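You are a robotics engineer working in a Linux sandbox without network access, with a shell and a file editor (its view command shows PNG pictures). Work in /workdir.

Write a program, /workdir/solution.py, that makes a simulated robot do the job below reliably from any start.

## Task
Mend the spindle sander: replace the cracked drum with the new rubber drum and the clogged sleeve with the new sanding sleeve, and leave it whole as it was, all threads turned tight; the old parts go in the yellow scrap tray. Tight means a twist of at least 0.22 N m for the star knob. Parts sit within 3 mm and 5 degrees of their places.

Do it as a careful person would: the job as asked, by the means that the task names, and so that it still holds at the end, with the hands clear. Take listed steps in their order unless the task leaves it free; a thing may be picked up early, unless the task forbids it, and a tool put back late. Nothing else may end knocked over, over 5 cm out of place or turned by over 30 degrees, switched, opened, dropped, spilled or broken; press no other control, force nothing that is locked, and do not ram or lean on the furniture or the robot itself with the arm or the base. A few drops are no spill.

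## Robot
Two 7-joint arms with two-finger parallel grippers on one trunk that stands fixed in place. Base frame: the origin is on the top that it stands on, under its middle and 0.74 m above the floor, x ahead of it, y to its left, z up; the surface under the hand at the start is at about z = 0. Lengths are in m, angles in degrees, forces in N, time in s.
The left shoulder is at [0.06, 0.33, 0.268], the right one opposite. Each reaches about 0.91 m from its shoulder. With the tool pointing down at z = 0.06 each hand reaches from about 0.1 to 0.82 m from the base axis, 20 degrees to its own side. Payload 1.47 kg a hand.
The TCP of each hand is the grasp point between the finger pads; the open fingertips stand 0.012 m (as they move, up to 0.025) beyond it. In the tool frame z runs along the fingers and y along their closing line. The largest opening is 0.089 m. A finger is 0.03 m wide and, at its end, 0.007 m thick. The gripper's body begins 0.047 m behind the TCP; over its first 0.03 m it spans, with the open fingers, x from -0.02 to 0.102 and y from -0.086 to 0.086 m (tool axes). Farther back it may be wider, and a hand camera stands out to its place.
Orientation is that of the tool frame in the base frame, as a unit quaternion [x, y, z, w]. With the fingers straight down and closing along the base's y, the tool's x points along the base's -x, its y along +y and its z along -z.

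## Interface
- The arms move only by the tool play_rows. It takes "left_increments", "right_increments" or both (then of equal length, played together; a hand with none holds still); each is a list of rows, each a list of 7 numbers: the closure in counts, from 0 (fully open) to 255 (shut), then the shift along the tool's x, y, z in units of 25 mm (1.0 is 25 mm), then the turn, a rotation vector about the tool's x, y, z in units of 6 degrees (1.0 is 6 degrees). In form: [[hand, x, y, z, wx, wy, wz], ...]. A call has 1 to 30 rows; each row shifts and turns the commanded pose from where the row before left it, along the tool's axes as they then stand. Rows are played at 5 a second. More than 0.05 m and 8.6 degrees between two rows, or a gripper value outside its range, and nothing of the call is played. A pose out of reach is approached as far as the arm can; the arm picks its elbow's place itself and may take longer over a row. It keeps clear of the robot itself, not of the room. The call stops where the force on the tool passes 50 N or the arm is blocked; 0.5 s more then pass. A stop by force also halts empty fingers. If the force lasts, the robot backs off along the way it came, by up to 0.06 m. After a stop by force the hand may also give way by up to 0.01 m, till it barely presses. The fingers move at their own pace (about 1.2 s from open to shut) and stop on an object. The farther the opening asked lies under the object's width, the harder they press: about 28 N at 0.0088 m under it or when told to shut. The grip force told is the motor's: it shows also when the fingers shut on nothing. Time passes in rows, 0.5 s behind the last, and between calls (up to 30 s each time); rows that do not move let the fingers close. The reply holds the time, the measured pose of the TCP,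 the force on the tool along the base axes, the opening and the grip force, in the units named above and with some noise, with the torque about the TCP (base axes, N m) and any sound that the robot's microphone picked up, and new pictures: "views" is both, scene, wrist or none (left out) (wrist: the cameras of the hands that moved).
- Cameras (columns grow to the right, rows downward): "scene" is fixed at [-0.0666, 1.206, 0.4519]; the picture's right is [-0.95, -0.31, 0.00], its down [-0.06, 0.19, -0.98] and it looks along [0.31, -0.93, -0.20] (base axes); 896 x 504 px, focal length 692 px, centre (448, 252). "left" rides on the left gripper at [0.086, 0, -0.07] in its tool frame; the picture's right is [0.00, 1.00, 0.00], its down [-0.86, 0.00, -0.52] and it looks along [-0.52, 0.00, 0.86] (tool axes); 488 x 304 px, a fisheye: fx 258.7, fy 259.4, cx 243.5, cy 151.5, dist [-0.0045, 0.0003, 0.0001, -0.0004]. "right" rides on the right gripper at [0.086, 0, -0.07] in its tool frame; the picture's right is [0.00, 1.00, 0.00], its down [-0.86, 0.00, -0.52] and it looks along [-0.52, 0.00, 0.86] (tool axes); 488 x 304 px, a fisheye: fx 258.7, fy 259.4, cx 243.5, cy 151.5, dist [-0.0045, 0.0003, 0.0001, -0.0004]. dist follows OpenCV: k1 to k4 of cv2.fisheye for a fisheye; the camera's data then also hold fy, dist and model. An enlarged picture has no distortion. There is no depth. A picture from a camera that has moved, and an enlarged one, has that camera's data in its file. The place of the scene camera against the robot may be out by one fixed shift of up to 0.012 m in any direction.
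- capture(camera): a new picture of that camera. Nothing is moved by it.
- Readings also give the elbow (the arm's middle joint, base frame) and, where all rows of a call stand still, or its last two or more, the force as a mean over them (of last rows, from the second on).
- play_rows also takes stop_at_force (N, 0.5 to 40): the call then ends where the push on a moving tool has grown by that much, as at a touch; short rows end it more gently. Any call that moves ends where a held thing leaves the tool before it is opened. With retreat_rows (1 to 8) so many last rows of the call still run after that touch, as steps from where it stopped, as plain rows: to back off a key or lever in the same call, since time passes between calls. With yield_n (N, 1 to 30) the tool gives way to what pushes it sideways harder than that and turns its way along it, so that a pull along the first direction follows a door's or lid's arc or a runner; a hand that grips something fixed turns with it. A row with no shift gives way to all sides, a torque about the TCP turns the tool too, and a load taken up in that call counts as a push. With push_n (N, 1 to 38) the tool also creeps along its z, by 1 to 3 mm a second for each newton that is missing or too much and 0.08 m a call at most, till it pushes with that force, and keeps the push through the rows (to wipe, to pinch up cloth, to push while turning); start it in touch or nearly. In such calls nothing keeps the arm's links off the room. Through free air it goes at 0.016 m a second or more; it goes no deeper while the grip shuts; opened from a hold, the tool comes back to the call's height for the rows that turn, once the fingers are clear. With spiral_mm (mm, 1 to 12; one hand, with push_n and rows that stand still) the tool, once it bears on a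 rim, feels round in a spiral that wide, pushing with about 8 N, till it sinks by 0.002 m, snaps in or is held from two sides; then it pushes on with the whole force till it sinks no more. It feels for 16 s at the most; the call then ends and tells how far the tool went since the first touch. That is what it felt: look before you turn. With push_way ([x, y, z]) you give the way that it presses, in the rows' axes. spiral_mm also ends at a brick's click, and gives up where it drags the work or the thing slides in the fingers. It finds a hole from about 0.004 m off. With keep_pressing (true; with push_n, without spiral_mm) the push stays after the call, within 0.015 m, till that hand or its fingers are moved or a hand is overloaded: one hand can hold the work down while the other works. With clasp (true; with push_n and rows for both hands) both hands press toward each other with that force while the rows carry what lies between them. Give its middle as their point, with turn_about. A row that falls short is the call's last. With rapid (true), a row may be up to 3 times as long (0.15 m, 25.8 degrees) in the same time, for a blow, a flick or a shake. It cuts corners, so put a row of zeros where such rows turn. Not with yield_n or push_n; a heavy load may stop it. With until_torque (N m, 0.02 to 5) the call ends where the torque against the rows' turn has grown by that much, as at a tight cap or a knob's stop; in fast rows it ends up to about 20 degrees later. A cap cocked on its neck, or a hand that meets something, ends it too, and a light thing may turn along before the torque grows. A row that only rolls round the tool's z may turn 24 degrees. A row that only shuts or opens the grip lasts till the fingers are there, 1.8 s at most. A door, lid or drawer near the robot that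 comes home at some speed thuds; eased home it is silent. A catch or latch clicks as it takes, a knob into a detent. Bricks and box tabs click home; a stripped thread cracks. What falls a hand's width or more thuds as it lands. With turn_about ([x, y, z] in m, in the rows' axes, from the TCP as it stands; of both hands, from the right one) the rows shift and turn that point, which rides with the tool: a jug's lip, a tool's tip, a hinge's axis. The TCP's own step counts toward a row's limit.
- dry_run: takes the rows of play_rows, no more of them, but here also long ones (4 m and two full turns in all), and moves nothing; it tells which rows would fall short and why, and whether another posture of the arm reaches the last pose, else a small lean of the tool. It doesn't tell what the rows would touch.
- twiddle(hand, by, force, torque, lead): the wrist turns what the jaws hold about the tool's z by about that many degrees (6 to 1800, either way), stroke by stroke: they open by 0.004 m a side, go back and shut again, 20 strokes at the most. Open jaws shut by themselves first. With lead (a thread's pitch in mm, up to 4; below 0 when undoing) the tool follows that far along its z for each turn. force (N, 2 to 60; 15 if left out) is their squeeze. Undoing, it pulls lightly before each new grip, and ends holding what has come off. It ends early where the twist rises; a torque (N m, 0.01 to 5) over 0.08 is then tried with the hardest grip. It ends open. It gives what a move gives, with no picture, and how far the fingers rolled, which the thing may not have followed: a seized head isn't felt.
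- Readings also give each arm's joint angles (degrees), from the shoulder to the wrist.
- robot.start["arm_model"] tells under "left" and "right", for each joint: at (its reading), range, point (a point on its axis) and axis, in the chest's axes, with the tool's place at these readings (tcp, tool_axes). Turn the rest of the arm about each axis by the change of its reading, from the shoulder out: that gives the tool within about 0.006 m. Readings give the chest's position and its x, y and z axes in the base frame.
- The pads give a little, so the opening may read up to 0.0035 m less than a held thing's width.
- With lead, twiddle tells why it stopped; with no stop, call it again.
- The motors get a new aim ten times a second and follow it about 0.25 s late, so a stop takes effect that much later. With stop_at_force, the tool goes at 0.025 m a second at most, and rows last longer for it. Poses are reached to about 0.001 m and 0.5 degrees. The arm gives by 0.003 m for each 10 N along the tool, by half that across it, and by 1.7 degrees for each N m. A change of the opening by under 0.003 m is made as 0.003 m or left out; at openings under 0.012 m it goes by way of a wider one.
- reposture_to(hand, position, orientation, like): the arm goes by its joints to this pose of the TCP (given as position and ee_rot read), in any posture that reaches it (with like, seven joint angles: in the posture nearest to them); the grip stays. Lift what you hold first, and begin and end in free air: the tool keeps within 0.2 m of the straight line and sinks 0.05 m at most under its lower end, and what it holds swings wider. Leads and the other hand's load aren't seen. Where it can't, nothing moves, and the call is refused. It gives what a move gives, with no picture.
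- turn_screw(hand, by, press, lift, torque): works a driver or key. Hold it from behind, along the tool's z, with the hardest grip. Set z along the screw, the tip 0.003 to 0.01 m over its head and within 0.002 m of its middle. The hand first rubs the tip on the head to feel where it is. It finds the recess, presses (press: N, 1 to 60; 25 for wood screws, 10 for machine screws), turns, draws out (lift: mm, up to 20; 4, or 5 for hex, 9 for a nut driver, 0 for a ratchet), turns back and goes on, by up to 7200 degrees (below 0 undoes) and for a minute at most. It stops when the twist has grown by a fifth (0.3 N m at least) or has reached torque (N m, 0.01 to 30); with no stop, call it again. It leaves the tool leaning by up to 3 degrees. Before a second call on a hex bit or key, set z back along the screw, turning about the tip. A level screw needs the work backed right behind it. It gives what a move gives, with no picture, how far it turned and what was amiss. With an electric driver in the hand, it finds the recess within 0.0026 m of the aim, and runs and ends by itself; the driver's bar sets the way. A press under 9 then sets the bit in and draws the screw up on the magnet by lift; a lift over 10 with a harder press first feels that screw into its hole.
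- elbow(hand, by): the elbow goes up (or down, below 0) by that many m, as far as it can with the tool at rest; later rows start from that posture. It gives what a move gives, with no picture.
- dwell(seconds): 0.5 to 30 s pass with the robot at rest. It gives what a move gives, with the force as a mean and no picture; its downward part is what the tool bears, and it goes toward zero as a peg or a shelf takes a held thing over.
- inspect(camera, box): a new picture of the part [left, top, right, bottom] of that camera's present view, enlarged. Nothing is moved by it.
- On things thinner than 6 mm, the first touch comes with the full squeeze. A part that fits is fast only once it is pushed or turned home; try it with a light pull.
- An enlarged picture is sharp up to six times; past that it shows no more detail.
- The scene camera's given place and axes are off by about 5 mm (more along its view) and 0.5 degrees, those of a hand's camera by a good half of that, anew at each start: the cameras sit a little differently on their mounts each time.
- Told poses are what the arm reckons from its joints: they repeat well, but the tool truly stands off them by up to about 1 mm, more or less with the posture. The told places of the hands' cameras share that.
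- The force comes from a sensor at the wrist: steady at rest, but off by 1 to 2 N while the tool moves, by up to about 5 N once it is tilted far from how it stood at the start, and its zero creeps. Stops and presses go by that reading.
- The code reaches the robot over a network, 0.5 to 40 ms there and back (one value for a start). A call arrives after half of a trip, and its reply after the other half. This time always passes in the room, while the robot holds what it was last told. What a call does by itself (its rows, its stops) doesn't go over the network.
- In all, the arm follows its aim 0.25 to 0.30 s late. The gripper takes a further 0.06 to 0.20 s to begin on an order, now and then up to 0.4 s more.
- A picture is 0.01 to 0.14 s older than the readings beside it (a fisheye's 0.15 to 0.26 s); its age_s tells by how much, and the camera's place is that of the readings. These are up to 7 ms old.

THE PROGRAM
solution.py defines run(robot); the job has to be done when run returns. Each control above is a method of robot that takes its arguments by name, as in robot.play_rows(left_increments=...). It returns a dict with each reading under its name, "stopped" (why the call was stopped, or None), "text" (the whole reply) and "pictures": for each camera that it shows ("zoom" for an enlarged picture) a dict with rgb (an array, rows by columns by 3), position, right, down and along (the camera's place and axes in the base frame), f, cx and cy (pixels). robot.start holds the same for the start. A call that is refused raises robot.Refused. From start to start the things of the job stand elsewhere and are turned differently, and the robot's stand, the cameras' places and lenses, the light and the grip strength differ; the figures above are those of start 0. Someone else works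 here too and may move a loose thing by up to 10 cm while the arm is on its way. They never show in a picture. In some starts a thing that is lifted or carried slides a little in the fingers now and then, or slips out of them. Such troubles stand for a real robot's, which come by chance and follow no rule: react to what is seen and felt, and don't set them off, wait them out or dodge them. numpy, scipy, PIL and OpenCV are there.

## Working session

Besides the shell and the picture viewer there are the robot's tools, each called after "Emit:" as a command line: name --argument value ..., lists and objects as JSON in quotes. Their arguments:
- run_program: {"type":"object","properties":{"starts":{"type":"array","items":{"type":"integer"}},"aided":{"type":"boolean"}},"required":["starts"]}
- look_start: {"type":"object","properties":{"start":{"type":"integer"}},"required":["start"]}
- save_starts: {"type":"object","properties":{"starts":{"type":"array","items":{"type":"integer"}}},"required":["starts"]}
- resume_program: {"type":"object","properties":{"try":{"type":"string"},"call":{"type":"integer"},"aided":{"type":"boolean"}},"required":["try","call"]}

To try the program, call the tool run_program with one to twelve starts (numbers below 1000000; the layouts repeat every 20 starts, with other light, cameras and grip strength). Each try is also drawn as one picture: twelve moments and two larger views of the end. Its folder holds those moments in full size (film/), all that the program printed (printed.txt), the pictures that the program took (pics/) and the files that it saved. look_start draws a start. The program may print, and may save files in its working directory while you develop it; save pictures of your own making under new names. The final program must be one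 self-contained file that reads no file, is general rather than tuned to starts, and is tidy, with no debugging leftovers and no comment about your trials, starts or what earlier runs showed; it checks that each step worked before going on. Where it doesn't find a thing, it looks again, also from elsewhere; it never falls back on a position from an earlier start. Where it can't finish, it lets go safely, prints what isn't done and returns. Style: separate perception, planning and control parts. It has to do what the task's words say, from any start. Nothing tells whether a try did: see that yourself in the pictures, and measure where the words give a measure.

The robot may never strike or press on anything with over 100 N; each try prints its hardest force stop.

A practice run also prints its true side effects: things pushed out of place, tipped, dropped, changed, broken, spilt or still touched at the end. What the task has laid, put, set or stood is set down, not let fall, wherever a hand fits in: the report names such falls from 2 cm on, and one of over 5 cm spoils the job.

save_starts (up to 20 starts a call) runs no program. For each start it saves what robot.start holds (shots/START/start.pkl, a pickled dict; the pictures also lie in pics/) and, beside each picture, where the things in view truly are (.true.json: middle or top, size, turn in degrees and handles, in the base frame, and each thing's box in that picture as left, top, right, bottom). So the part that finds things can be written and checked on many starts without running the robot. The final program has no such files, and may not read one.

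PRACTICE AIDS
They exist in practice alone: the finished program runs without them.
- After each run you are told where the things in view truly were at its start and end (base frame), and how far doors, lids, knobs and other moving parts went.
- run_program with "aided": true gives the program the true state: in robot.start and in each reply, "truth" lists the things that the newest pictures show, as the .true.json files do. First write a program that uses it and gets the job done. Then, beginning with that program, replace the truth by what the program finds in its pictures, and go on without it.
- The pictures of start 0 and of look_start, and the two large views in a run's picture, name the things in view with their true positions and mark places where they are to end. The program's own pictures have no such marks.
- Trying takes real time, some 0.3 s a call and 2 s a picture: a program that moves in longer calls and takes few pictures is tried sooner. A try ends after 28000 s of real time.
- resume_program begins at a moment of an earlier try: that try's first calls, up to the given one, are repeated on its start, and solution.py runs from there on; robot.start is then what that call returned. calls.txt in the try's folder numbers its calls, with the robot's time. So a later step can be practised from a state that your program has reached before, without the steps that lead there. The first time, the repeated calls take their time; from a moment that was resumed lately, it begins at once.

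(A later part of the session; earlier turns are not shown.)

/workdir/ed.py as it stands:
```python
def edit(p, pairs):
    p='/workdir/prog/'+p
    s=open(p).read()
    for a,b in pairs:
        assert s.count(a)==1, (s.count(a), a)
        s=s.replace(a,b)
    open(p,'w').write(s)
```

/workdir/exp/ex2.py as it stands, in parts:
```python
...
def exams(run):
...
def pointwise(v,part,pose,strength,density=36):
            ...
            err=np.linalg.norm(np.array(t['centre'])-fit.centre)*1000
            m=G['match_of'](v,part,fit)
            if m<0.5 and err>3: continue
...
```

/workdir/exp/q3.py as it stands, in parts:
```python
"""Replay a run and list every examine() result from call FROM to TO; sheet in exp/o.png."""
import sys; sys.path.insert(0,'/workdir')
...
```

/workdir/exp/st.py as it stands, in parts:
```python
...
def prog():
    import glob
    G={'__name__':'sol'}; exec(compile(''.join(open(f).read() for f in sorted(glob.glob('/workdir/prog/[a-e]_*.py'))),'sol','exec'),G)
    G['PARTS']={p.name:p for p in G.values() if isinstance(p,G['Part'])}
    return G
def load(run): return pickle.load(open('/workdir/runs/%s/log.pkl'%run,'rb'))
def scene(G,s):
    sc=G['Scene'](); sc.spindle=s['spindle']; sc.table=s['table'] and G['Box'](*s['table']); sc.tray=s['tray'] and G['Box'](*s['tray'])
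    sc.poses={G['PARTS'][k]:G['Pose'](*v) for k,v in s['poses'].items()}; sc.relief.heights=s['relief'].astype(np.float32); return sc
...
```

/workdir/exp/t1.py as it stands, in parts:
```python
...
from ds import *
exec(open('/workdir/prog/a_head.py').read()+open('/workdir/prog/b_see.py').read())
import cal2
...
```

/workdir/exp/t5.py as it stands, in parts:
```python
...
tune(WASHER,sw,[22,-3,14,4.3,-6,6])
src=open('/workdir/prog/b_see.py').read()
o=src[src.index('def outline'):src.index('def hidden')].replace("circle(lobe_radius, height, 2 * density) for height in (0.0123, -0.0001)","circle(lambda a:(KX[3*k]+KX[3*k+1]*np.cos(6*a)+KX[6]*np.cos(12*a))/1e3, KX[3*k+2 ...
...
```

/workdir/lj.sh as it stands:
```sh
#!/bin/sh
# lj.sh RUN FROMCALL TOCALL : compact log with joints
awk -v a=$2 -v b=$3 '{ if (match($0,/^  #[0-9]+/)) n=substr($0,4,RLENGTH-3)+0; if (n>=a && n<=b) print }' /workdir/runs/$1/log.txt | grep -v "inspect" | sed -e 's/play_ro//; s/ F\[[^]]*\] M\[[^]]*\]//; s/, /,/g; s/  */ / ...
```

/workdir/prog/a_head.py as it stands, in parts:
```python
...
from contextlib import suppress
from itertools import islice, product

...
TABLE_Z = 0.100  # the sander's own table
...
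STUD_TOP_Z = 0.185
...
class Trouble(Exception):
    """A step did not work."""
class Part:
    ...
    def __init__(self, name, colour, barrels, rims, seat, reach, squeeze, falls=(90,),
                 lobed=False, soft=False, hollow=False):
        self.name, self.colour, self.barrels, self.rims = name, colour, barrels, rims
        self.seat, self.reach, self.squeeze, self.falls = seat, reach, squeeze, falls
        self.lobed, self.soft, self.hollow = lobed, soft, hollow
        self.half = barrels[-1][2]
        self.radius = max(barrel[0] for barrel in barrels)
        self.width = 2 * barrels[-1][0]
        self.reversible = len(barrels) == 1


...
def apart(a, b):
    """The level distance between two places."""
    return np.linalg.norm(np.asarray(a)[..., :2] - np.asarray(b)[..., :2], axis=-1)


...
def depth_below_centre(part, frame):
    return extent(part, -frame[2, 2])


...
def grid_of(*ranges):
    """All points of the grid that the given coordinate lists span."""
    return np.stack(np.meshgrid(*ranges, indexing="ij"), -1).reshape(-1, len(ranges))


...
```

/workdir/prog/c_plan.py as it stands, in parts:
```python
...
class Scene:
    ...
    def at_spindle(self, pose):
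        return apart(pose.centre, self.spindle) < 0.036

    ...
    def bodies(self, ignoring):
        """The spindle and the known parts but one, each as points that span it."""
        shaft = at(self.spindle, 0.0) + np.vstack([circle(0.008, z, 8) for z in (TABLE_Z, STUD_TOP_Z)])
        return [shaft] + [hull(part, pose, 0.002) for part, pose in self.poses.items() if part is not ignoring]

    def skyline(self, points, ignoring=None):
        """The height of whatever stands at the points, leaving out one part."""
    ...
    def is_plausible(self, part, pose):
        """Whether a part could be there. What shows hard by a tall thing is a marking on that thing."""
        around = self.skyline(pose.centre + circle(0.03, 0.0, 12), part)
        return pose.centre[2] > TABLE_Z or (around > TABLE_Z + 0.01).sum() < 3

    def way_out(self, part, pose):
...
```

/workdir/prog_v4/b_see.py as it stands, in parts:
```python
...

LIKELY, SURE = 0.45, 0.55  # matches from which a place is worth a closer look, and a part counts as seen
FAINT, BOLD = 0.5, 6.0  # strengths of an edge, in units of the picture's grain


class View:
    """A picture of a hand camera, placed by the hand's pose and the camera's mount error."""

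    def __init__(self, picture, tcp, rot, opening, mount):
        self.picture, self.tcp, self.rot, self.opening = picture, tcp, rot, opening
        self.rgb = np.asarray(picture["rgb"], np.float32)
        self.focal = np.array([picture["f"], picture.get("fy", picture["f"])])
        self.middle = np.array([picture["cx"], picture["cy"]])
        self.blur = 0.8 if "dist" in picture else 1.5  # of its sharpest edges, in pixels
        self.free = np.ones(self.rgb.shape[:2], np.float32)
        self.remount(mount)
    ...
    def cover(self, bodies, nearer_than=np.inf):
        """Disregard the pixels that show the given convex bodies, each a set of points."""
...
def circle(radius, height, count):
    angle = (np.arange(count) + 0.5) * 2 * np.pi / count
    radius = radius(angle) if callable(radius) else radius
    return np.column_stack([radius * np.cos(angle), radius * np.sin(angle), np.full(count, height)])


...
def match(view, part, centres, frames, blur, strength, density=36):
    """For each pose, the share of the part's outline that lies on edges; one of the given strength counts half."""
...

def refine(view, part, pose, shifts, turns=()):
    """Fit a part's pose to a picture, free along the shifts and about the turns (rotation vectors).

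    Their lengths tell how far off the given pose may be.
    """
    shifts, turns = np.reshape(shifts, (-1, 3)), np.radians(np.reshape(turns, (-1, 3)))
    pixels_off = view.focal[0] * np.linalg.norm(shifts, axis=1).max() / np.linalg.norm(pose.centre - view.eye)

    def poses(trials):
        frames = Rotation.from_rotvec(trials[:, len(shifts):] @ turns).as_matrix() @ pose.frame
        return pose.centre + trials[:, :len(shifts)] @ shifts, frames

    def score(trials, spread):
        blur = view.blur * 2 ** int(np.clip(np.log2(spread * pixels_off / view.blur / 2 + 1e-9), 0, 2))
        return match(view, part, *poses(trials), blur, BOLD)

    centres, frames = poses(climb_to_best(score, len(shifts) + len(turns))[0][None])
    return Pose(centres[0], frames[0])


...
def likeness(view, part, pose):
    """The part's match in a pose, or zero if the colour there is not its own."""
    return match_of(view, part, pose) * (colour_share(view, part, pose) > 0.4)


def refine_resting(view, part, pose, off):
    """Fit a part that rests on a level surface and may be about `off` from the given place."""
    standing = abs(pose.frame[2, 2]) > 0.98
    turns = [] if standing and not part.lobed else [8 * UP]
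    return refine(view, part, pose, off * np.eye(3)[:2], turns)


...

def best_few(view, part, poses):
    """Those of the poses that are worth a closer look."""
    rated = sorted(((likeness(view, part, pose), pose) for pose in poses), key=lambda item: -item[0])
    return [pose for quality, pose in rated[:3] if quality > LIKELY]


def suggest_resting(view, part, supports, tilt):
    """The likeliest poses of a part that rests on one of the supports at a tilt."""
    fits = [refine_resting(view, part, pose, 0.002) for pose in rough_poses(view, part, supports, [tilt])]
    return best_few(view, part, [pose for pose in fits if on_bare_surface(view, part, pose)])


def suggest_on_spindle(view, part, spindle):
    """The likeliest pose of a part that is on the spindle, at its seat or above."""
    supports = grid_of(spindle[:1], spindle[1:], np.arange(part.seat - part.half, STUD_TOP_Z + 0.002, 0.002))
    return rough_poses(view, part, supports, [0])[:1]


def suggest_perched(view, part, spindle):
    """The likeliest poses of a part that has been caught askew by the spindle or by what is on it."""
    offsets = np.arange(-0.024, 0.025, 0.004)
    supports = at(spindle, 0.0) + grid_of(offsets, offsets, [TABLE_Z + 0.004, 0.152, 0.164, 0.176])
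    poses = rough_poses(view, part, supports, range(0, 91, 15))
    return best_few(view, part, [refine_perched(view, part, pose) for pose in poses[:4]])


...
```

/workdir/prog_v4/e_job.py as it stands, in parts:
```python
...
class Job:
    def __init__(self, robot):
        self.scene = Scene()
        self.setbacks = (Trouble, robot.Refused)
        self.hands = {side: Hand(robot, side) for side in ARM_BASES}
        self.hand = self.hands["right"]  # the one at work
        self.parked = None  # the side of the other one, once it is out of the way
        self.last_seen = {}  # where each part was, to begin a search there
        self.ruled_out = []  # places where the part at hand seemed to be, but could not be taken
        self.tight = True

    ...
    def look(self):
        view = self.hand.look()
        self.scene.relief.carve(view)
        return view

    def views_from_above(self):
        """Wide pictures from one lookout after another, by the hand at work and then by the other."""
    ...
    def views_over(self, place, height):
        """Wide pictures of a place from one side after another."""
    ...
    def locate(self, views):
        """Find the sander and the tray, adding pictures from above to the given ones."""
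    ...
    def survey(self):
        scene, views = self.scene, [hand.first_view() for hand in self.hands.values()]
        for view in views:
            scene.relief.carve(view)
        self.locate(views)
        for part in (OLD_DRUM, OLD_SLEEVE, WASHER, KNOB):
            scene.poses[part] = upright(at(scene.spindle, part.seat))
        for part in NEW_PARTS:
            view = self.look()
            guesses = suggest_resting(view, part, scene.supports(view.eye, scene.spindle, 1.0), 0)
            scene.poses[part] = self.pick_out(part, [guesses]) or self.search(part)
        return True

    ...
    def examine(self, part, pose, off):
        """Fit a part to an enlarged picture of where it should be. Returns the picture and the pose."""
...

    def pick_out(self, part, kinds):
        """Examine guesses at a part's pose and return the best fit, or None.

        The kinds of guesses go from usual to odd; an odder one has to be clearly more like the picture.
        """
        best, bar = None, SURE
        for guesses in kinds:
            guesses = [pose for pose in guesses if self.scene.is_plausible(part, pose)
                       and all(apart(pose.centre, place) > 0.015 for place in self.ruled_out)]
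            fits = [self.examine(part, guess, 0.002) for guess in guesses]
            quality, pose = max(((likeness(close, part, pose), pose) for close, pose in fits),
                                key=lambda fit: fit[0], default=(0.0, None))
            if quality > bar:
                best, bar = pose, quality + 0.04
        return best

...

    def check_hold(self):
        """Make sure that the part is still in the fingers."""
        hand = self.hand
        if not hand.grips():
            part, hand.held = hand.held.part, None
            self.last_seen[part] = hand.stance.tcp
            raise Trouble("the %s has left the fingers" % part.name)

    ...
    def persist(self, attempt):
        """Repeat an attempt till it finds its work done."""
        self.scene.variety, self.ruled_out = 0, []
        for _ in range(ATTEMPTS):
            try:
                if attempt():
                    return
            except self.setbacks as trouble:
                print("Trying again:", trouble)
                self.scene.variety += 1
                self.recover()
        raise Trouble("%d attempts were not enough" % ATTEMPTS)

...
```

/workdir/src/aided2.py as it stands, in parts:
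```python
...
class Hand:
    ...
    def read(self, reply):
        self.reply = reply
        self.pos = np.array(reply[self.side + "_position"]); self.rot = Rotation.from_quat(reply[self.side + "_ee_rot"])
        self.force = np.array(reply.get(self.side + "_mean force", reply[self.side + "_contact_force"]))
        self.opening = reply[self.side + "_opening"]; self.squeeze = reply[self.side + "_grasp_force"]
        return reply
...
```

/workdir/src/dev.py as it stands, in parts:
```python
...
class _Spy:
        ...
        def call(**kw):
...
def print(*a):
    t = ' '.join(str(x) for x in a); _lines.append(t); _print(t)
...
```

```bash
cd /workdir; ./lj.sh 029_start110 272 285 220 | grep -v " E "; cat > exp/g1.py <<'P'
from exp.st import *
import sys
G=prog(); run,n,name=sys.argv[1],int(sys.argv[2]),sys.argv[3]
L=load(run); d=[e for e in L if e[0]<=n and 'state' in e[4]][-1][4]
sc=scene(G,d['state']); part=G['PARTS'][name]
E=[e for e in pickle.load(open('runs/%s/exams.pkl'%run,'rb')) if e[0]<=n and e[1]==name]
t=E[-1][5]; e=min(E[-8:],key=lambda e:np.linalg.norm(e[3][0]-t['centre']))
pose=G['Pose'](*e[3]); sc.poses[part]=pose; print(pose.centre,pose.frame[:,2],sc.table,sc.tray)
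for side in ('right','left'):
    for f in (sc.grasps,sc.rough_grasps):
        st=f(side,part); print(side,f.__name__,len(st),[(round(G['twist_of'](side,s)),round(G['lean_of'](s.rot))) for s in st[:5]])
xs=np.arange(-0.15,0.16,0.01)
pts=pose.centre+G['grid_of'](xs[::-1],xs[::-1],[0]).reshape(len(xs),len(xs),3)
for row in sc.skyline(pts,part): print(' '.join('%2d'%round(h*100) if h>0.002 else ' .' for h in row))
P
python3 -m exp.g1 029_start110 273 "clogged sleeve"
```

```text
 FOUND #273 clogged sleeve [ 0.364 -0.006 0.022] tilt 90 true ([0.364,-0.006,0.021],90)
 #274 r t366 p[0.3636,-0.0068,0.3802] yaw-133 o0.0889 g0 J[10,-7,33,98,4,87,-3] 
 #275 r repostu t369 p[0.2661,-0.5895,0.42] yaw128 o0.0889 g0 J[-51,-25,0,109,0,95,0] 
 #276 r t371 p[0.2636,-0.5908,0.42] yaw128 o0.0889 g0 J[-51,-25,0,109,0,95,0] 
 #277 l repostu t374 p[0.37,0.0989,0.4301] yaw180 o0.0889 g0 J[33,-14,2,98,0,96,36] 
 #278 l t375 p[0.37,0.1016,0.4299] yaw-180 o0.0889 g0 J[33,-15,2,99,0,95,35] 
 #279 l t375 p[0.37,0.1015,0.43] yaw-180 o0.0889 g0 J[33,-15,2,99,0,95,35] 
 #280 l t381 p[0.2144,0.1303,0.3295] yaw37 o0.0889 g0 J[66,-45,-9,136,-6,88,-82] 
 #282 capture {'camera': 'left'}
 #283 l t387 p[0.2147,0.1294,0.33] yaw-142 o0.0889 g0 J[13,-50,23,136,18,91,67] 
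 #285 capture {'camera': 'left'}
[ 0.363582   -0.00552025  0.0217    ] [-5.89551955e-02 -9.98260630e-01  2.77555756e-16] Box(centre=array([0.21592974, 0.1309385 ]), yaw=np.float64(-0.8221718996729166), half=array([0.09 , 0.115])) Box(centre=array([ 0.22581758, -0.12368103]), yaw=np.float64(1.417687274971844), half=array([0.075, 0.09 ]))
right grasps 0 []
right rough_grasps 0 []
left grasps 0 []
left rough_grasps 0 []
 .  .  .  . 30 30 30 30 30 30 30 30 30 30 30 30 30 30 30 30 30 30 30 30 30 30 30 30 30 30 30
 .  .  . 12 30 30 30 30 30 30 30 30 30 30 30 30 30 30 30 30 30 30 30 30 30 30 30 30 30 30 30
 .  .  . 16 18 20 26 30 30 30 30 30 30 30 30 30 30 30 30 30 30 30 30 30 30 30 30 30 30 30 30
 .  .  . 14 16 18 20 22 24 26 28 30 30 30 30 30 30 30 30 30 30 30 30 30 30 30 30 30 30 30 30
 .  .  .  . 14 16 18 20 22 24 26 28 30 30 30 30 30 30 30 30 30 30 30 30 30 30 30 30 30 30 30
 .  .  . 10 12 14 16 18 20 22 24 26 28 30 30 30 30 30 30 30 30 30 30 30 30 30 30 30 30 30 30
 .  .  .  8 10 12 16 16 18 20 22 24 26 28 30 30 30 30 30 30 30 30 30 30 30 30 30 30 30 30 30
 .  .  .  6  8 10 12 14 18 20 22 24 24 26 28 30 30 30 30 30 30 30 30 30 30 30 30 22 30 30 20
 .  .  .  6  8  8 10 12 14 18 20 22 24 26 26 26 26 26 26 26 26 26 26 24 24 22 22 22 20 20 18
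 .  .  .  4  6  8 10 10 12 14 16 18 18  .  .  .  .  .  . 18 16 18 18 18 18 18 18 18 16 18 16
 .  .  .  .  4  6  8  8  8  8  8  8  8  .  .  .  .  .  .  8  8  8  8  8  .  8  8  8  8  8  8
 .  .  .  .  .  .  .  .  .  .  .  .  .  .  .  .  .  .  .  .  .  .  .  .  .  .  .  .  .  .  .
 .  .  .  .  .  .  .  .  .  .  .  .  .  .  .  .  .  .  .  .  .  .  .  .  .  .  .  .  .  .  .
 .  .  .  .  .  .  .  .  .  .  .  .  .  .  .  .  .  .  .  .  .  .  .  .  .  .  .  .  .  .  .
 .  .  .  .  .  .  .  .  .  .  .  .  .  .  .  .  .  .  .  .  .  .  .  .  .  .  .  .  .  .  .
 .  .  .  .  .  .  .  .  .  .  .  .  .  .  .  .  .  .  .  .  .  .  .  .  .  .  .  .  .  .  .
 .  .  .  .  .  .  .  .  .  .  .  .  .  .  .  .  .  .  .  .  .  .  .  .  .  .  .  .  .  .  .
 .  .  .  .  .  .  .  .  .  .  .  .  .  .  .  .  .  .  .  .  .  .  .  .  .  .  .  .  .  .  .
 .  .  .  .  .  .  .  .  .  .  .  .  .  .  .  .  .  .  .  .  .  .  .  .  .  .  .  .  .  .  .
 .  .  .  .  .  .  .  .  .  .  .  .  .  .  .  .  .  .  .  .  .  .  .  .  .  .  .  .  .  .  .
10 10 10 10  .  .  .  .  .  .  .  .  .  .  .  .  .  .  .  .  .  .  .  .  .  .  .  .  .  .  .
10 10 10 10 10 10 10 10 10 10 10 10 10 10  .  .  .  .  4  4  4  4  4  4  4  4  4  4  4  4  4
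10 10 10 10 10 10 10 10 10 10 10 10 10 10  .  .  .  .  4  4  4  4  4  4  4  4  4  4  4  4  4
10 10 10 10 10 10 10 10 10 10 10 10 10 10  .  .  .  2  4  0  0  0  0  0  0  0  0  0  0  0  0
10 10 10 10 10 10 10 10 10 13 13 13 13 10  .  .  .  4  4  0  0  0  0  0  0  0  0  0  0  0  0
10 10 10 10 10 10 10 10 13 13 13 13 13 10  .  .  .  4  4  0  0  0  0  0  0  0  0  0  0  0  0
10 10 10 10 10 10 10 10 13 13 13 13 13 10  .  .  .  4  4  0  0  0  0  0  0  0  0  0  0  0  0
10 10 10 10 10 10 10 10 13 13 13 13 13 10  .  .  .  4  4  0  0  0  0  0  0  0  0  0  0  0  0
16 16 16 16 10 10 10 10 10 13 13 13 10 10  .  .  .  4  4  0  0  0  0  0  0  0  0  0  0  0  0
16 19 19 16 16 10 10 10 10 10 10 10 10 10  .  .  .  4  4  4  0  0  0  0  0  0  0  0  0  0  0
19 19 19 19 16 10 10 10 10 10 10 10 10 10  .  .  .  4  4  4  0  0  0  0  0  0  0  0  0  0  0
```

```bash
cd /workdir; cat > exp/ex4.py <<'P'
"""sheet of examined pictures with the fitted outline: ex4 RUN call..."""
from exp.ex2 import *
run=sys.argv[1]; want=[int(a) for a in sys.argv[2:]]; tiles=[]
for n,part,v,sc,guess,fit,chain,t in exams(run):
    if n in want:
        im=np.clip(v.rgb*(0.55+0.45*v.free[...,None]),0,255).astype(np.uint8)[...,::-1].copy()
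        px,st,w,fr=pointwise(v,part,fit,0.5)
        for p,s_,w_ in zip(px,st,w):
            if w_>0: cv2.circle(im,(int(p[0]),int(p[1])),3,(0,255,0) if s_>1 else (0,0,255),-1)
        im=cv2.resize(im,(330,330),interpolation=cv2.INTER_AREA)
        cv2.putText(im,'#%d m%.2f'%(n,G['match_of'](v,part,fit)),(4,16),0,0.5,(255,255,255),1); tiles.append(im)
while len(tiles)%4: tiles.append(np.zeros_like(tiles[0]))
cv2.imwrite('exp/o.png',np.vstack([np.hstack(tiles[i:i+4]) for i in range(0,len(tiles),4)]))
P
grep -B1 " E crack.*confirm" runs/029_start117/log.txt | grep -o "#[0-9]*" | tr '\n' ' '; python3 -m exp.ex4 029_start117 $(grep -B1 " E crack.*confirm" runs/029_start117/log.txt | grep -o "#[0-9]*" | tr -d '#' | sed -n 3,10p)
```

```text
#196 #198 #255 #273 #275 #294 #296 #316 #318 #338 #340 #361 #363 #382 #402 #404 #424 #426 #446 #448 
```

View /workdir/exp/o.png

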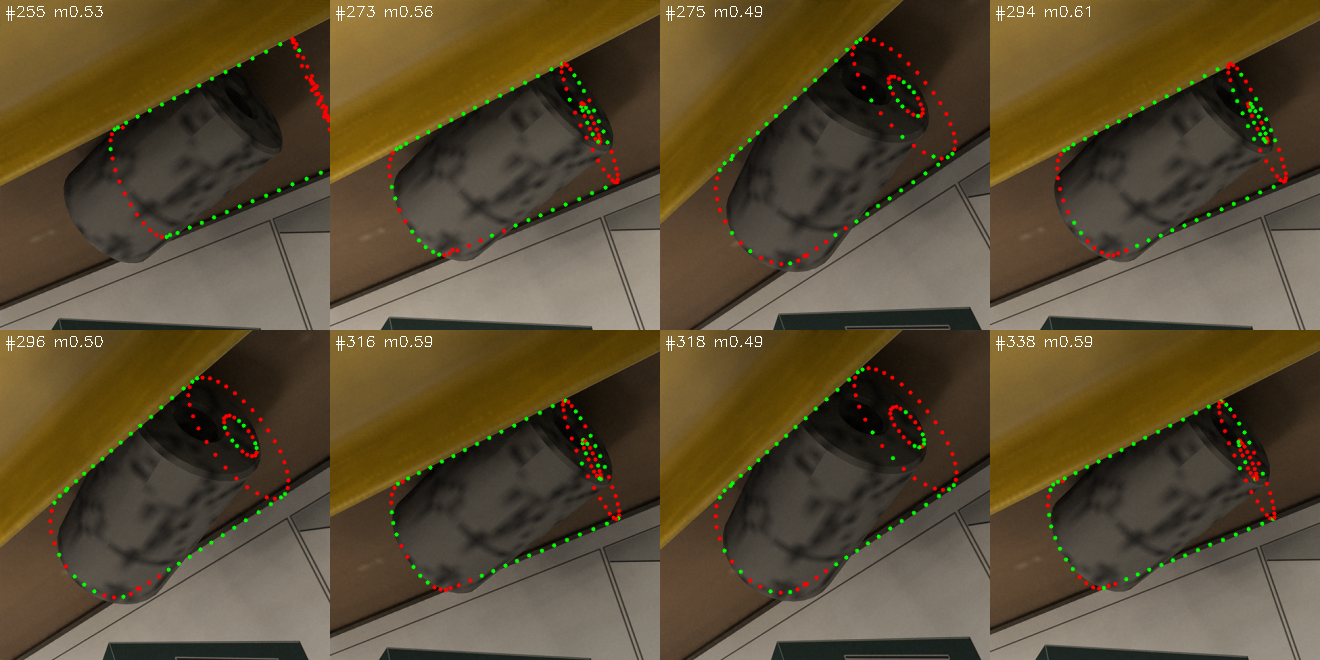

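```bash
cd /workdir; cat > exp/ex5.py <<'P'
from exp.ex2 import *
import collections
res=collections.defaultdict(list); match0=G['match']
def mixed(view,part,c,f,blur,strength,density=36):
    if strength==6.0 and MODE!=6: strength=MODE
    return match0(view,part,c,f,blur,strength,density)
G['match']=mixed
for r in sorted(sum((glob.glob('runs/%s*/exams.pkl'%r) for r in sys.argv[1:]),[])):
    run=r.split('/')[1]
    for n,part,v,sc,guess,fit,chain,t in exams(run):
        if not t or np.linalg.norm(guess.centre-t['centre'])>0.008 or abs(G['tilt_of'](part,guess)-min(t['tilt'],180-t['tilt']) if part.reversible else 0)>10: continue
        on=G['apart'](guess.centre,sc.spindle)<0.004
        if sc.at_spindle(guess) and not on: continue
        row=[]
        for MODE in (6,3,1.5,0.7):
            p=G['refine_on_spindle'](v,part,guess,True) if on else G['refine_resting'](v,part,guess,0.006 if 'confirm' in chain else 0.002)
            row.append((np.linalg.norm(p.centre-t['centre'])*1000,match0(v,part,p.centre[None],p.frame[None],v.blur,0.5)[0]))
        res[part.name,'on' if on else 'lying' if G['is_lying'](part,guess) else 'up'].append(row)
for k in sorted(res):
    a=np.array(res[k]); print('%-19s %-5s n%3d'%(*k,len(a)),' | '.join('e %.1f %.1f %.1f m %.2f %.2f'%(np.median(a[:,i,0]),np.percentile(a[:,i,0],90),a[:,i,0].max(),np.percentile(a[:,i,1],10),np.median(a[:,i,1])) for i in range(4)))
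P
time python3 -m exp.ex5 029
```

```text
clamp washer        on    n 16 e 0.9 1.5 1.8 m 0.76 0.79 | e 1.1 1.7 1.8 m 0.74 0.80 | e 1.0 1.6 2.0 m 0.75 0.80 | e 0.9 1.8 2.0 m 0.74 0.79
clamp washer        up    n  8 e 0.6 1.1 1.7 m 0.81 0.84 | e 0.5 1.1 1.7 m 0.81 0.85 | e 0.6 1.1 1.7 m 0.81 0.85 | e 0.6 1.1 1.6 m 0.82 0.85
clogged sleeve      lying n 30 e 1.0 2.3 8.3 m 0.76 0.88 | e 1.0 2.3 8.3 m 0.77 0.88 | e 1.0 2.3 8.3 m 0.80 0.89 | e 1.0 2.5 8.3 m 0.80 0.89
clogged sleeve      on    n 16 e 1.2 1.7 1.9 m 0.90 0.93 | e 1.3 1.9 2.0 m 0.90 0.94 | e 1.4 2.1 2.2 m 0.90 0.94 | e 1.6 2.2 2.6 m 0.90 0.94
clogged sleeve      up    n 24 e 0.7 0.9 1.0 m 0.90 0.92 | e 0.6 0.9 1.0 m 0.90 0.92 | e 0.6 1.0 2.1 m 0.90 0.92 | e 0.7 0.9 1.1 m 0.91 0.93
cracked drum        lying n 61 e 1.5 20.2 23.9 m 0.53 0.79 | e 1.4 21.4 24.2 m 0.53 0.79 | e 1.4 2.1 23.4 m 0.62 0.80 | e 1.3 1.7 6.7 m 0.66 0.81
cracked drum        on    n 14 e 0.7 1.5 1.6 m 0.71 0.75 | e 0.6 1.5 1.6 m 0.72 0.75 | e 1.0 1.6 1.8 m 0.71 0.75 | e 1.3 1.7 1.7 m 0.72 0.76
cracked drum        up    n 26 e 0.5 1.7 1.9 m 0.80 0.90 | e 0.5 1.7 1.9 m 0.80 0.90 | e 0.6 1.7 1.9 m 0.81 0.91 | e 0.6 1.7 1.9 m 0.81 0.91
new rubber drum     up    n 18 e 3.3 4.2 5.1 m 0.86 0.93 | e 3.3 4.2 5.1 m 0.86 0.93 | e 3.3 4.2 4.4 m 0.87 0.95 | e 3.2 4.2 4.4 m 0.88 0.95
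new sanding sleeve  up    n 22 e 4.0 4.8 6.8 m 0.82 0.96 | e 3.9 4.8 6.8 m 0.83 0.96 | e 3.9 5.0 6.8 m 0.83 0.96 | e 3.9 5.2 6.8 m 0.83 0.96
star knob           on    n 16 e 1.1 1.5 1.9 m 0.76 0.81 | e 0.8 1.7 2.0 m 0.77 0.80 | e 1.0 1.8 2.0 m 0.74 0.80 | e 0.9 2.2 2.7 m 0.72 0.78
star knob           up    n  8 e 0.6 1.0 1.2 m 0.80 0.83 | e 0.6 1.0 1.3 m 0.81 0.83 | e 0.6 1.0 1.3 m 0.81 0.84 | e 0.7 1.0 1.3 m 0.82 0.84
real	2m18.067s
user	2m16.697s
sys	0m0.764s
```

```bash
cd /workdir; python3 - <<'P'
from ed import edit
edit('a_head.py', [('''        self.reversible = len(barrels) == 1
''','''        self.bore = min(radius for radius, _ in rims)
        self.reversible = len(barrels) == 1
''')])
edit('b_see.py', [('''LIKELY, SURE = 0.45, 0.55  # matches from which a place is worth a closer look, and a part counts as seen
''','''LIKELY = 0.45  # the match from which a place is worth an enlarged picture
SURE, CLEAR = 0.55, 0.71  # from which a part counts as seen: where it was expected, and anywhere else
'''),
('def refine(view, part, pose, shifts, turns=()):','def refine(view, part, pose, shifts, turns=(), strength=BOLD):'),
('''        return match(view, part, *poses(trials), blur, BOLD)
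''','''        return match(view, part, *poses(trials), blur, strength)
'''),
('''    return refine(view, part, pose, off * np.eye(3)[:2], turns)
''','''    return refine(view, part, pose, off * np.eye(3)[:2], turns, FAINT)
'''),
('''

class View:''','''
Sighting = namedtuple("Sighting", "quality pose")


class View:'''),
('''def best_few(view, part, poses):
    """Those of the poses that are worth a closer look."""
    rated = sorted(((likeness(view, part, pose), pose) for pose in poses), key=lambda item: -item[0])
''','''def best_of(sightings):
    return max(sightings, key=lambda sighting: sighting.quality, default=Sighting(0.0, None))


def best_few(view, part, poses):
    """Those of the poses that are worth a closer look."""
    rated = sorted(((likeness(view, part, pose), pose) for pose in poses), key=lambda item: -item[0])
''')])
edit('c_plan.py', [('''        """Whether a part could be there. What shows hard by a tall thing is a marking on that thing."""
        around = self.skyline(pose.centre + circle(0.03, 0.0, 12), part)
        return pose.centre[2] > TABLE_Z or (around > TABLE_Z + 0.01).sum() < 3
''','''        """Whether a part could be there: neither afloat nor run through by the spindle, nor hard by a tall thing."""
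        if pose.centre[2] < TABLE_Z:
            return (self.skyline(pose.centre + circle(0.03, 0.0, 12), part) > TABLE_Z + 0.01).sum() < 3
        shaft = (grid_of(*self.spindle[:, None], np.arange(TABLE_Z, STUD_TOP_Z, 0.002)) - pose.centre) @ pose.frame
        off, height = apart(shaft, [0, 0]), shaft[:, 2]
        pierced = any(((part.bore < off) & (off < radius) & (low + 0.002 < height) & (height < high - 0.002)).any()
                      for radius, low, high in part.barrels)
        foot = pose.centre[2] - depth_below_centre(part, pose.frame)
        return TABLE_Z - 0.004 < foot < STUD_TOP_Z + 0.004 and not pierced
''')])
s=open('prog/e_job.py').read()
a=s.index('    def pick_out('); b=s.index('    def check_hold(')
s=s[:a]+'''    def may_be_at(self, part, pose):
        return self.scene.is_plausible(part, pose) and all(apart(pose.centre, no) > 0.015 for no in self.ruled_out)

    def pick_out(self, part, kinds):
        """Examine guesses at a part's pose and return the best sighting.

        The kinds of guesses go from usual to odd; an odder one has to be clearly more like the picture.
        """
        best = best_of([])
        for guesses in kinds:
            fits = [self.examine(part, guess, 0.002) for guess in guesses if self.may_be_at(part, guess)]
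            sighting = best_of(Sighting(likeness(close, part, pose), pose)
                               for close, pose in fits if self.may_be_at(part, pose))
            if sighting.quality > best.quality + 0.04:
                best = sighting
        return best

    def spot(self, part, view, around, radius):
        """The best sighting of a part near a place, in the wide picture just taken."""
        scene, kinds = self.scene, []
        if apart(around, scene.spindle) < radius:
            kinds = [suggest_on_spindle(view, part, scene.spindle), suggest_perched(view, part, scene.spindle)]
        view.cover(scene.bodies(part))
        supports = scene.supports(view.eye, around, radius)
        return self.pick_out(part, [suggest_resting(view, part, supports, tilt) for tilt in (0, *part.falls)] + kinds)

    def look_closer(self, part, sighting):
        """Look from close by and from several sides, if the arm can, at a part and at the room round it."""
        place = sighting.pose.centre
        return best_of([self.spot(part, view, place, 0.04) for view in self.views_over(place, 0.15)] or [sighting])

    def search(self, part):
        """Look for a part round where it last was, then all over the bench.

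        Each search in vain makes the next one content with a part that shows less clearly.
        """
        place = self.last_seen.get(part, self.scene.spindle)
        nearby = self.views_over(place, 0.22) if part in self.last_seen else []
        for views, radius in ((nearby, 0.2), (self.views_from_above(), 1.0)):
            for view in views:
                glimpse = self.spot(part, view, place, radius)
                if glimpse.quality > self.bar - 0.08:
                    quality, pose = self.look_closer(part, glimpse)
                    if quality > self.bar:
                        return pose
                    self.ruled_out.append(glimpse.pose.centre)
        self.bar, self.ruled_out = max(self.bar - 0.04, SURE + 0.08), []
        self.locate([])
        raise Trouble("the %s is nowhere to be seen" % part.name)

'''+s[b:]
open('prog/e_job.py','w').write(s)
edit('e_job.py', [('''            scene.poses[part] = self.pick_out(part, [guesses]) or self.search(part)
''','''            quality, pose = self.pick_out(part, [guesses])
            scene.poses[part] = pose if quality > CLEAR else self.search(part)
'''),
('''        self.ruled_out = []  # places where the part at hand seemed to be, but could not be taken
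''','''        self.ruled_out = []  # places where the part at hand seemed to be, but wasn't, or could not be taken
        self.bar = CLEAR  # the match that a search asks for
'''),
('''        self.scene.variety, self.ruled_out = 0, []
''','''        self.scene.variety, self.ruled_out, self.bar = 0, [], CLEAR
''')])
edit('a_head.py', [('from itertools import islice, product','from itertools import product')])
P
grep -n islice prog/*.py; ./inj.sh "{'carries':[2,3],'count':2,'frac':(0.25,0.8),'steps':5}"
```

```text
1941 solution.py
```

Emit:
run_program --starts '[110,116,117,118,119,120]' --aided true

```text
start 110: the program ran to its end; ended at 1241 s after 784 calls; force stops 0; side effects: ss old drum was dropped, not set down; picture: runs/030_start110/film.png
truly, at the start (base frame, m): new rubber drum middle [0.363, 0.388, 0.03], turned -111.0 degrees; new sanding sleeve middle [0.275, 0.362, 0.03], turned -60.0 degrees; clamp washer middle [0.215, 0.13, 0.17], turned -90.0 degrees; star knob middle [0.215, 0.13, 0.189], turned -90.0 degrees; clogged sleeve middle [0.215, 0.13, 0.134], turned -90.0 degrees; yellow scrap tray top [0.22, -0.125, 0.004], turned -90.0 degrees; spindle sander middle [0.22, 0.13, 0.093], turned -90.0 degrees; leaflet middle [0.505, -0.103, 0.133], turned -91.0 degrees; yellow scrap tray middle [0.22, -0.125, 0.018], turned -90.0 degrees
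truly, at the end (base frame, m): new rubber drum middle [0.363, 0.388, 0.03], turned -111.0 degrees; new sanding sleeve middle [0.275, 0.362, 0.03], turned -60.0 degrees; clamp washer middle [0.157, 0.049, 0.106], turned -56.0 degrees; star knob middle [0.257, 0.045, 0.113], turned -117.0 degrees; cracked drum middle [0.242, -0.164, 0.034], turned -128.0 degrees; clogged sleeve middle [0.2, -0.096, 0.034], turned 65.0 degrees; yellow scrap tray top [0.219, -0.137, 0.004], turned -91.0 degrees; yellow scrap tray middle [0.219, -0.137, 0.018], turned -91.0 degrees; leaflet middle [0.505, -0.103, 0.133], turned -91.0 degrees; spindle sander middle [0.22, 0.13, 0.093], turned -90.0 degrees
INJECT [('clogged sleeve', 0, [0.39]), ('cracked drum', 0, [0.67])]
Trying again: the new sanding sleeve is nowhere to be seen
Trying again: INJECTED drop of clogged sleeve
Backing out: the clogged sleeve has left the fingers
Trying again: the fingers did not get down round the clogged sleeve (stopped in row 6 (right hand): the force on the tool changed by as much as was asked; the commanded pose now lies on the row's line, as far along as the tool got)
Trying again: the clogged sleeve is nowhere to be seen
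Trying again: INJECTED drop of cracked drum
Backing out: the cracked drum has left the fingers
END 0

start 116: the program ran to its end; ended at 3172 s after 1794 calls; force stops 0; side effects: ss old sleeve was dropped, not set down; ss old drum was dropped, not set down; picture: runs/030_start116/film.png
truly, at the start (base frame, m): new rubber drum middle [0.383, 0.266, 0.03], turned -147.0 degrees; new sanding sleeve middle [0.286, 0.301, 0.03], turned -19.0 degrees; clamp washer middle [0.215, 0.08, 0.17], turned -90.0 degrees; star knob middle [0.215, 0.08, 0.189], turned -90.0 degrees; clogged sleeve middle [0.215, 0.08, 0.134], turned -90.0 degrees; yellow scrap tray top [0.22, -0.175, 0.004], turned -90.0 degrees
truly, at the end (base frame, m): new rubber drum middle [0.383, 0.266, 0.03], turned -147.0 degrees; new sanding sleeve middle [0.286, 0.301, 0.03], turned -19.0 degrees; clamp washer middle [0.156, -0.006, 0.106], turned -56.0 degrees; star knob middle [0.287, 0.106, 0.113], turned 153.0 degrees; cracked drum middle [0.363, -0.152, 0.031], turned -69.0 degrees; clogged sleeve middle [0.239, -0.155, 0.034], turned -152.0 degrees; yellow scrap tray top [0.22, -0.175, 0.004], turned -90.0 degrees; spindle sander middle [0.22, 0.08, 0.093], turned -90.0 degrees; yellow scrap tray middle [0.22, -0.175, 0.018], turned -90.0 degrees; leaflet middle [0.479, -0.154, 0.133], turned -96.0 degrees
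INJECT [('clogged sleeve', 0, [0.72]), ('cracked drum', 0, [0.55])]
Trying again: INJECTED drop of clogged sleeve
Backing out: the clogged sleeve has left the fingers
Trying again: INJECTED drop of cracked drum
Backing out: the cracked drum has left the fingers
Trying again: the cracked drum is not where it was expected
Trying again: the cracked drum is not where it was expected
Trying again: the cracked drum is nowhere to be seen
Trying again: the cracked drum has been moved
Trying again: the cracked drum is nowhere to be seen
Trying again: the cracked drum is not where it was expected
Trying again: the cracked drum is not where it was expected
Trying again: the cracked drum is not where it was expected
Trying again: the fingers did not close on the cracked drum
Trying again: the cracked drum is not where it was expected
Trying again: the cracked drum is not where it was expected
Trying again: the cracked drum is not where it was expected
Giving up: 14 attempts were not enough
Not done: put the cracked drum in the tray
END 1

start 117: the program ran to its end; ended at 595 s after 387 calls; force stops 0; side effects: ss old drum was dropped, not set down; ss old sleeve was dropped, not set down; picture: runs/030_start117/film.png
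truly, at the start (base frame, m): new rubber drum middle [0.166, 0.236, 0.03], turned 98.0 degrees; new sanding sleeve middle [0.304, 0.265, 0.03], turned -27.0 degrees; clamp washer middle [0.215, 0.03, 0.17], turned -90.0 degrees; star knob middle [0.215, 0.03, 0.189], turned -90.0 degrees; clogged sleeve middle [0.215, 0.03, 0.134], turned -90.0 degrees; yellow scrap tray top [0.22, -0.225, 0.004], turned -90.0 degrees; leaflet middle [0.453, -0.298, 0.133], turned -89.0 degrees
truly, at the end (base frame, m): new rubber drum middle [0.166, 0.236, 0.03], turned 98.0 degrees; new sanding sleeve middle [0.304, 0.265, 0.03], turned -27.0 degrees; clamp washer middle [0.258, 0.086, 0.106], turned -92.0 degrees; star knob middle [0.239, -0.06, 0.113], turned -2.0 degrees; cracked drum middle [0.31, -0.1, 0.019], turned -33.0 degrees; clogged sleeve middle [0.242, -0.177, 0.034], turned -121.0 degrees; yellow scrap tray top [0.22, -0.226, 0.004], turned -90.0 degrees; yellow scrap tray middle [0.22, -0.226, 0.018], turned -90.0 degrees; spindle sander middle [0.22, 0.03, 0.093], turned -90.0 degrees; leaflet middle [0.453, -0.298, 0.133], turned -89.0 degrees
INJECT [('clogged sleeve', 0, [0.61]), ('cracked drum', 0, [0.37])]
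Trying again: INJECTED drop of clogged sleeve
Backing out: the clogged sleeve has left the fingers
Trying again: INJECTED drop of cracked drum
Backing out: the cracked drum has left the fingers
Trying again: no hand can get at the cracked drum
Trying again: the fingers did not close on the cracked drum
END 0

start 118: the program ran to its end; ended at 3804 s after 1739 calls; force stops 0; side effects: ss old sleeve was dropped, not set down; picture: runs/030_start118/film.png
truly, at the start (base frame, m): new rubber drum middle [0.107, 0.194, 0.03], turned -139.0 degrees; new sanding sleeve middle [0.261, 0.093, 0.03], turned 64.0 degrees; clamp washer middle [0.265, -0.07, 0.17], turned -90.0 degrees; star knob middle [0.265, -0.07, 0.189], turned -90.0 degrees; clogged sleeve middle [0.265, -0.07, 0.134], turned -90.0 degrees; yellow scrap tray top [0.27, -0.325, 0.004], turned -90.0 degrees; spindle sander middle [0.27, -0.07, 0.093], turned -90.0 degrees
truly, at the end (base frame, m): new rubber drum middle [0.107, 0.194, 0.03], turned -139.0 degrees; new sanding sleeve middle [0.261, 0.093, 0.03], turned 64.0 degrees; clamp washer middle [0.303, -0.013, 0.106], turned -90.0 degrees; star knob middle [0.262, -0.157, 0.113], turned -19.0 degrees; cracked drum middle [0.265, -0.07, 0.134], turned -90.0 degrees; clogged sleeve middle [0.288, -0.268, 0.039], turned -146.0 degrees; yellow scrap tray top [0.27, -0.325, 0.004], turned -90.0 degrees
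INJECT [('clogged sleeve', 0, [0.6]), ('cracked drum', 0, [0.28])]
Trying again: INJECTED drop of clogged sleeve
Backing out: the clogged sleeve has left the fingers
Trying again: the clogged sleeve is nowhere to be seen
Trying again: the right hand was stopped on its way (right hand out of reach, approached as far as the arm can)
Trying again: the right hand was stopped on its way (right hand out of reach, approached as far as the arm can)
Trying again: the right hand was stopped on its way (right hand out of reach, approached as far as the arm can)
Trying again: the right hand was stopped on its way (right hand out of reach, approached as far as the arm can)
Trying again: the right hand was stopped on its way (right hand out of reach, approached as far as the arm can)
Trying again: the right hand was stopped on its way (right hand out of reach, approached as far as the arm can)
Trying again: the left hand was stopped on its way (left hand out of reach, approached as far as the arm can)
Trying again: the right hand was stopped on its way (right hand out of reach, approached as far as the arm can)
Trying again: the clogged sleeve is nowhere to be seen
Trying again: no hand can get at the clogged sleeve
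Trying again: the right hand was stopped on its way (right hand out of reach, approached as far as the arm can)
Trying again: the left hand was stopped on its way (left hand out of reach, approached as far as the arm can)
Giving up: 14 attempts were not enough
Not done: put the clogged sleeve in the tray; put the cracked drum in the tray
END 2

start 119: the program ran to its end; ended at 524 s after 389 calls; force stops 0; side effects: ss old sleeve was dropped, not set down; picture: runs/030_start119/film.png
truly, at the start (base frame, m): new rubber drum middle [0.213, 0.219, 0.03], turned 0.0 degrees; new sanding sleeve middle [0.271, 0.307, 0.03], turned -46.0 degrees; clamp washer middle [0.265, -0.07, 0.17], turned -90.0 degrees; star knob middle [0.265, -0.07, 0.189], turned -90.0 degrees; clogged sleeve middle [0.265, -0.07, 0.134], turned -90.0 degrees; yellow scrap tray top [0.27, -0.325, 0.004], turned -90.0 degrees; spindle sander middle [0.27, -0.07, 0.093], turned -90.0 degrees
truly, at the end (base frame, m): new rubber drum middle [0.213, 0.219, 0.03], turned 0.0 degrees; new sanding sleeve middle [0.271, 0.307, 0.03], turned -46.0 degrees; clamp washer middle [0.226, -0.007, 0.106], turned -50.0 degrees; star knob middle [0.308, -0.005, 0.113], turned -7.0 degrees; cracked drum middle [0.297, -0.359, 0.034], turned -140.0 degrees; clogged sleeve middle [0.296, -0.283, 0.034], turned -127.0 degrees; yellow scrap tray top [0.27, -0.325, 0.004], turned -90.0 degrees; yellow scrap tray middle [0.27, -0.325, 0.018], turned -90.0 degrees; leaflet middle [0.585, -0.268, 0.133], turned -82.0 degrees; spindle sander middle [0.27, -0.07, 0.093], turned -90.0 degrees
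INJECT [('cracked drum', 0, [0.5]), ('clogged sleeve', 0, [0.64])]
Trying again: INJECTED drop of clogged sleeve
Backing out: the clogged sleeve has left the fingers
Trying again: INJECTED drop of cracked drum
Backing out: the cracked drum has left the fingers
END 0

start 120: the program ran to its end; ended at 594 s after 422 calls; force stops 0; side effects: ss old drum was dropped, not set down; picture: runs/030_start120/film.png
truly, at the start (base frame, m): new rubber drum middle [0.224, 0.23, 0.03], turned -46.0 degrees; new sanding sleeve middle [0.341, 0.321, 0.03], turned -59.0 degrees; clamp washer middle [0.265, 0.03, 0.17], turned -90.0 degrees; star knob middle [0.265, 0.03, 0.189], turned -90.0 degrees; clogged sleeve middle [0.265, 0.03, 0.134], turned -90.0 degrees; yellow scrap tray top [0.27, -0.225, 0.004], turned -90.0 degrees; leaflet middle [0.53, -0.147, 0.133], turned -103.0 degrees; spindle sander middle [0.27, 0.03, 0.093], turned -90.0 degrees
truly, at the end (base frame, m): new rubber drum middle [0.224, 0.23, 0.03], turned -46.0 degrees; new sanding sleeve middle [0.341, 0.321, 0.03], turned -59.0 degrees; clamp washer middle [0.304, 0.088, 0.106], turned -90.0 degrees; star knob middle [0.286, -0.073, 0.116], turned -5.0 degrees; cracked drum middle [0.253, -0.232, 0.023], turned -122.0 degrees; clogged sleeve middle [0.302, -0.178, 0.034], turned 137.0 degrees; yellow scrap tray top [0.269, -0.224, 0.004], turned -90.0 degrees; yellow scrap tray middle [0.269, -0.224, 0.018], turned -90.0 degrees; spindle sander middle [0.27, 0.03, 0.093], turned -90.0 degrees; leaflet middle [0.53, -0.147, 0.133], turned -103.0 degrees
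INJECT [('cracked drum', 0, [0.65]), ('clogged sleeve', 0, [0.25])]
Trying again: INJECTED drop of clogged sleeve
Backing out: the clogged sleeve has left the fingers
Trying again: the clogged sleeve is not where it was expected
Trying again: INJECTED drop of cracked drum
Backing out: the cracked drum has left the fingers
END 0
```

```bash
cd /workdir; cat > ex.sh <<'P'
#!/bin/sh
# ex.sh RUN PARTPREFIX [minmatch] [from] [to] : examined fits with call numbers
awk -v p="$2" -v mm=${3:-0.6} -v a=${4:-0} -v b=${5:-99999} '{ if (match($0,/^  #[0-9]+/)) n=substr($0,4,RLENGTH-3)+0; if (n<a || n>b) next; if ($1=="E" && index($0," E " p)) { match($0,/ m[0-9.]+/); if (substr($0,RSTART+2,RLENGTH-2)+0>=mm || index($0,"confirm")) print "#" n, $0 } else if ($0 ~ /^Trying|FOUND|^Backing|^Done/) print $0 }' /workdir/runs/$1/log.txt | sed -e 's/  */ /g; s/ E [a-z ]*\[/ [/; s/pick_out\/spot\///; s/confirm\/.*/CONF/; s/look_closer.*/close/; s/search\/search/far/' | cut -c1-120
P
chmod +x ex.sh; ./ex.sh 030_start110 "new sand" 0.5 0 200; echo; ./ex.sh 030_start117 crack 0.62 215
```

```text
#18 [0.271 0.357 0.03 ] tilt 0 m0.97 b0.80 c1.00 err 6 far
#19 [0.271 0.357 0.03 ] tilt 0 m0.97 b0.80 c1.00 err 6 far
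#20 [0.213 0.125 0.136] tilt 0 m0.63 b0.46 c0.00 err 266 far
#30 [0.276 0.365 0.03 ] tilt 0 m0.67 b0.39 c0.96 err 3 close
#35 [0.276 0.362 0.03 ] tilt 0 m0.68 b0.37 c1.00 err 1 close
#36 [0.276 0.362 0.03 ] tilt 0 m0.67 b0.39 c1.00 err 1 close
#42 [0.273 0.362 0.03 ] tilt 0 m0.69 b0.41 c1.00 err 1 close
#65 [0.266 0.339 0.022] tilt 90 m0.54 b0.24 c0.56 err 25 far
#66 [0.284 0.341 0.022] tilt 90 m0.52 b0.31 c0.52 err 23 far
#68 [0.212 0.127 0.131] tilt 0 m0.59 b0.41 c0.00 err 263 far
#77 [0.214 0.131 0.13 ] tilt 0 m0.58 b0.41 c0.00 err 258 far
#83 [0.219 0.129 0.137] tilt 0 m0.57 b0.37 c1.00 err 262 far
#99 [0.284 0.345 0.022] tilt 90 m0.53 b0.30 c0.54 err 21 far
#100 [0.213 0.131 0.129] tilt 0 m0.54 b0.35 c0.00 err 258 far
Trying again: the new sanding sleeve is nowhere to be seen
#120 [0.278 0.362 0.03 ] tilt 0 m0.96 b0.75 c1.00 err 2 pick_out/survey/persist/_run
Done: find the sander, the tray and the new parts

#216 [0.216 0.03 0.134] tilt 0 m0.76 b0.56 c0.94 err 1 CONF
#218 [0.216 0.03 0.134] tilt 0 m0.79 b0.56 c0.98 err 1 CONF
Trying again: INJECTED drop of cracked drum
Backing out: the cracked drum has left the fingers
#237 [ 0.311 -0.101 0.019] tilt 90 m0.69 b0.31 c1.00 err 0 far
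#242 [ 0.311 -0.1 0.019] tilt 90 m0.74 b0.38 c1.00 err 0 close
#249 [ 0.31 -0.101 0.019] tilt 90 m0.86 b0.49 c1.00 err 0 close
#250 [ 0.31 -0.1 0.019] tilt 90 m0.83 b0.48 c1.00 err 0 close
 FOUND #256 cracked drum [ 0.31 -0.101 0.019] tilt 90 true ([0.31, -0.1, 0.019], 90)
Trying again: no hand can get at the cracked drum
#291 [ 0.266 -0.155 0.023] tilt 90 m0.75 b0.43 c0.14 err 70 far
#292 [ 0.276 -0.077 0.119] tilt 90 m0.67 b0.46 c1.00 err 108 far
#298 [ 0.278 -0.058 0.119] tilt 90 m0.74 b0.45 c0.52 err 113 close
#299 [ 0.278 -0.058 0.119] tilt 90 m0.72 b0.44 c0.42 err 113 close
#312 [ 0.275 -0.047 0.119] tilt 90 m0.62 b0.38 c1.00 err 118 close
 FOUND #312 cracked drum [ 0.278 -0.058 0.119] tilt 90 true ([0.31, -0.1, 0.019], 90)
#316 [ 0.274 -0.062 0.119] tilt 90 m0.74 b0.53 c0.67 err 112 CONF
#318 [ 0.272 -0.061 0.119] tilt 90 m0.70 b0.45 c0.97 err 113 CONF
Trying again: the fingers did not close on the cracked drum
#338 [0.278 0.1 0.119] tilt 90 m0.77 b0.52 c0.45 err 226 far
#346 [0.277 0.126 0.119] tilt 90 m0.69 b0.42 c1.00 err 249 close
#361 [0.274 0.112 0.119] tilt 90 m0.67 b0.45 c1.00 err 236 close
#367 [ 0.265 -0.167 0.023] tilt 90 m0.63 b0.30 c0.65 err 80 far
#369 [0.213 0.003 0.227] tilt 14 m0.75 b0.62 c0.57 err 251 far
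#385 [ 0.264 -0.167 0.023] tilt 90 m0.74 b0.31 c0.40 err 81 close
#387 [ 0.262 -0.166 0.023] tilt 90 m0.72 b0.33 c0.49 err 81 close
 FOUND #387 cracked drum [ 0.264 -0.167 0.023] tilt 90 true ([0.31, -0.1, 0.019], 90)
Done: put the cracked drum in the tray
```

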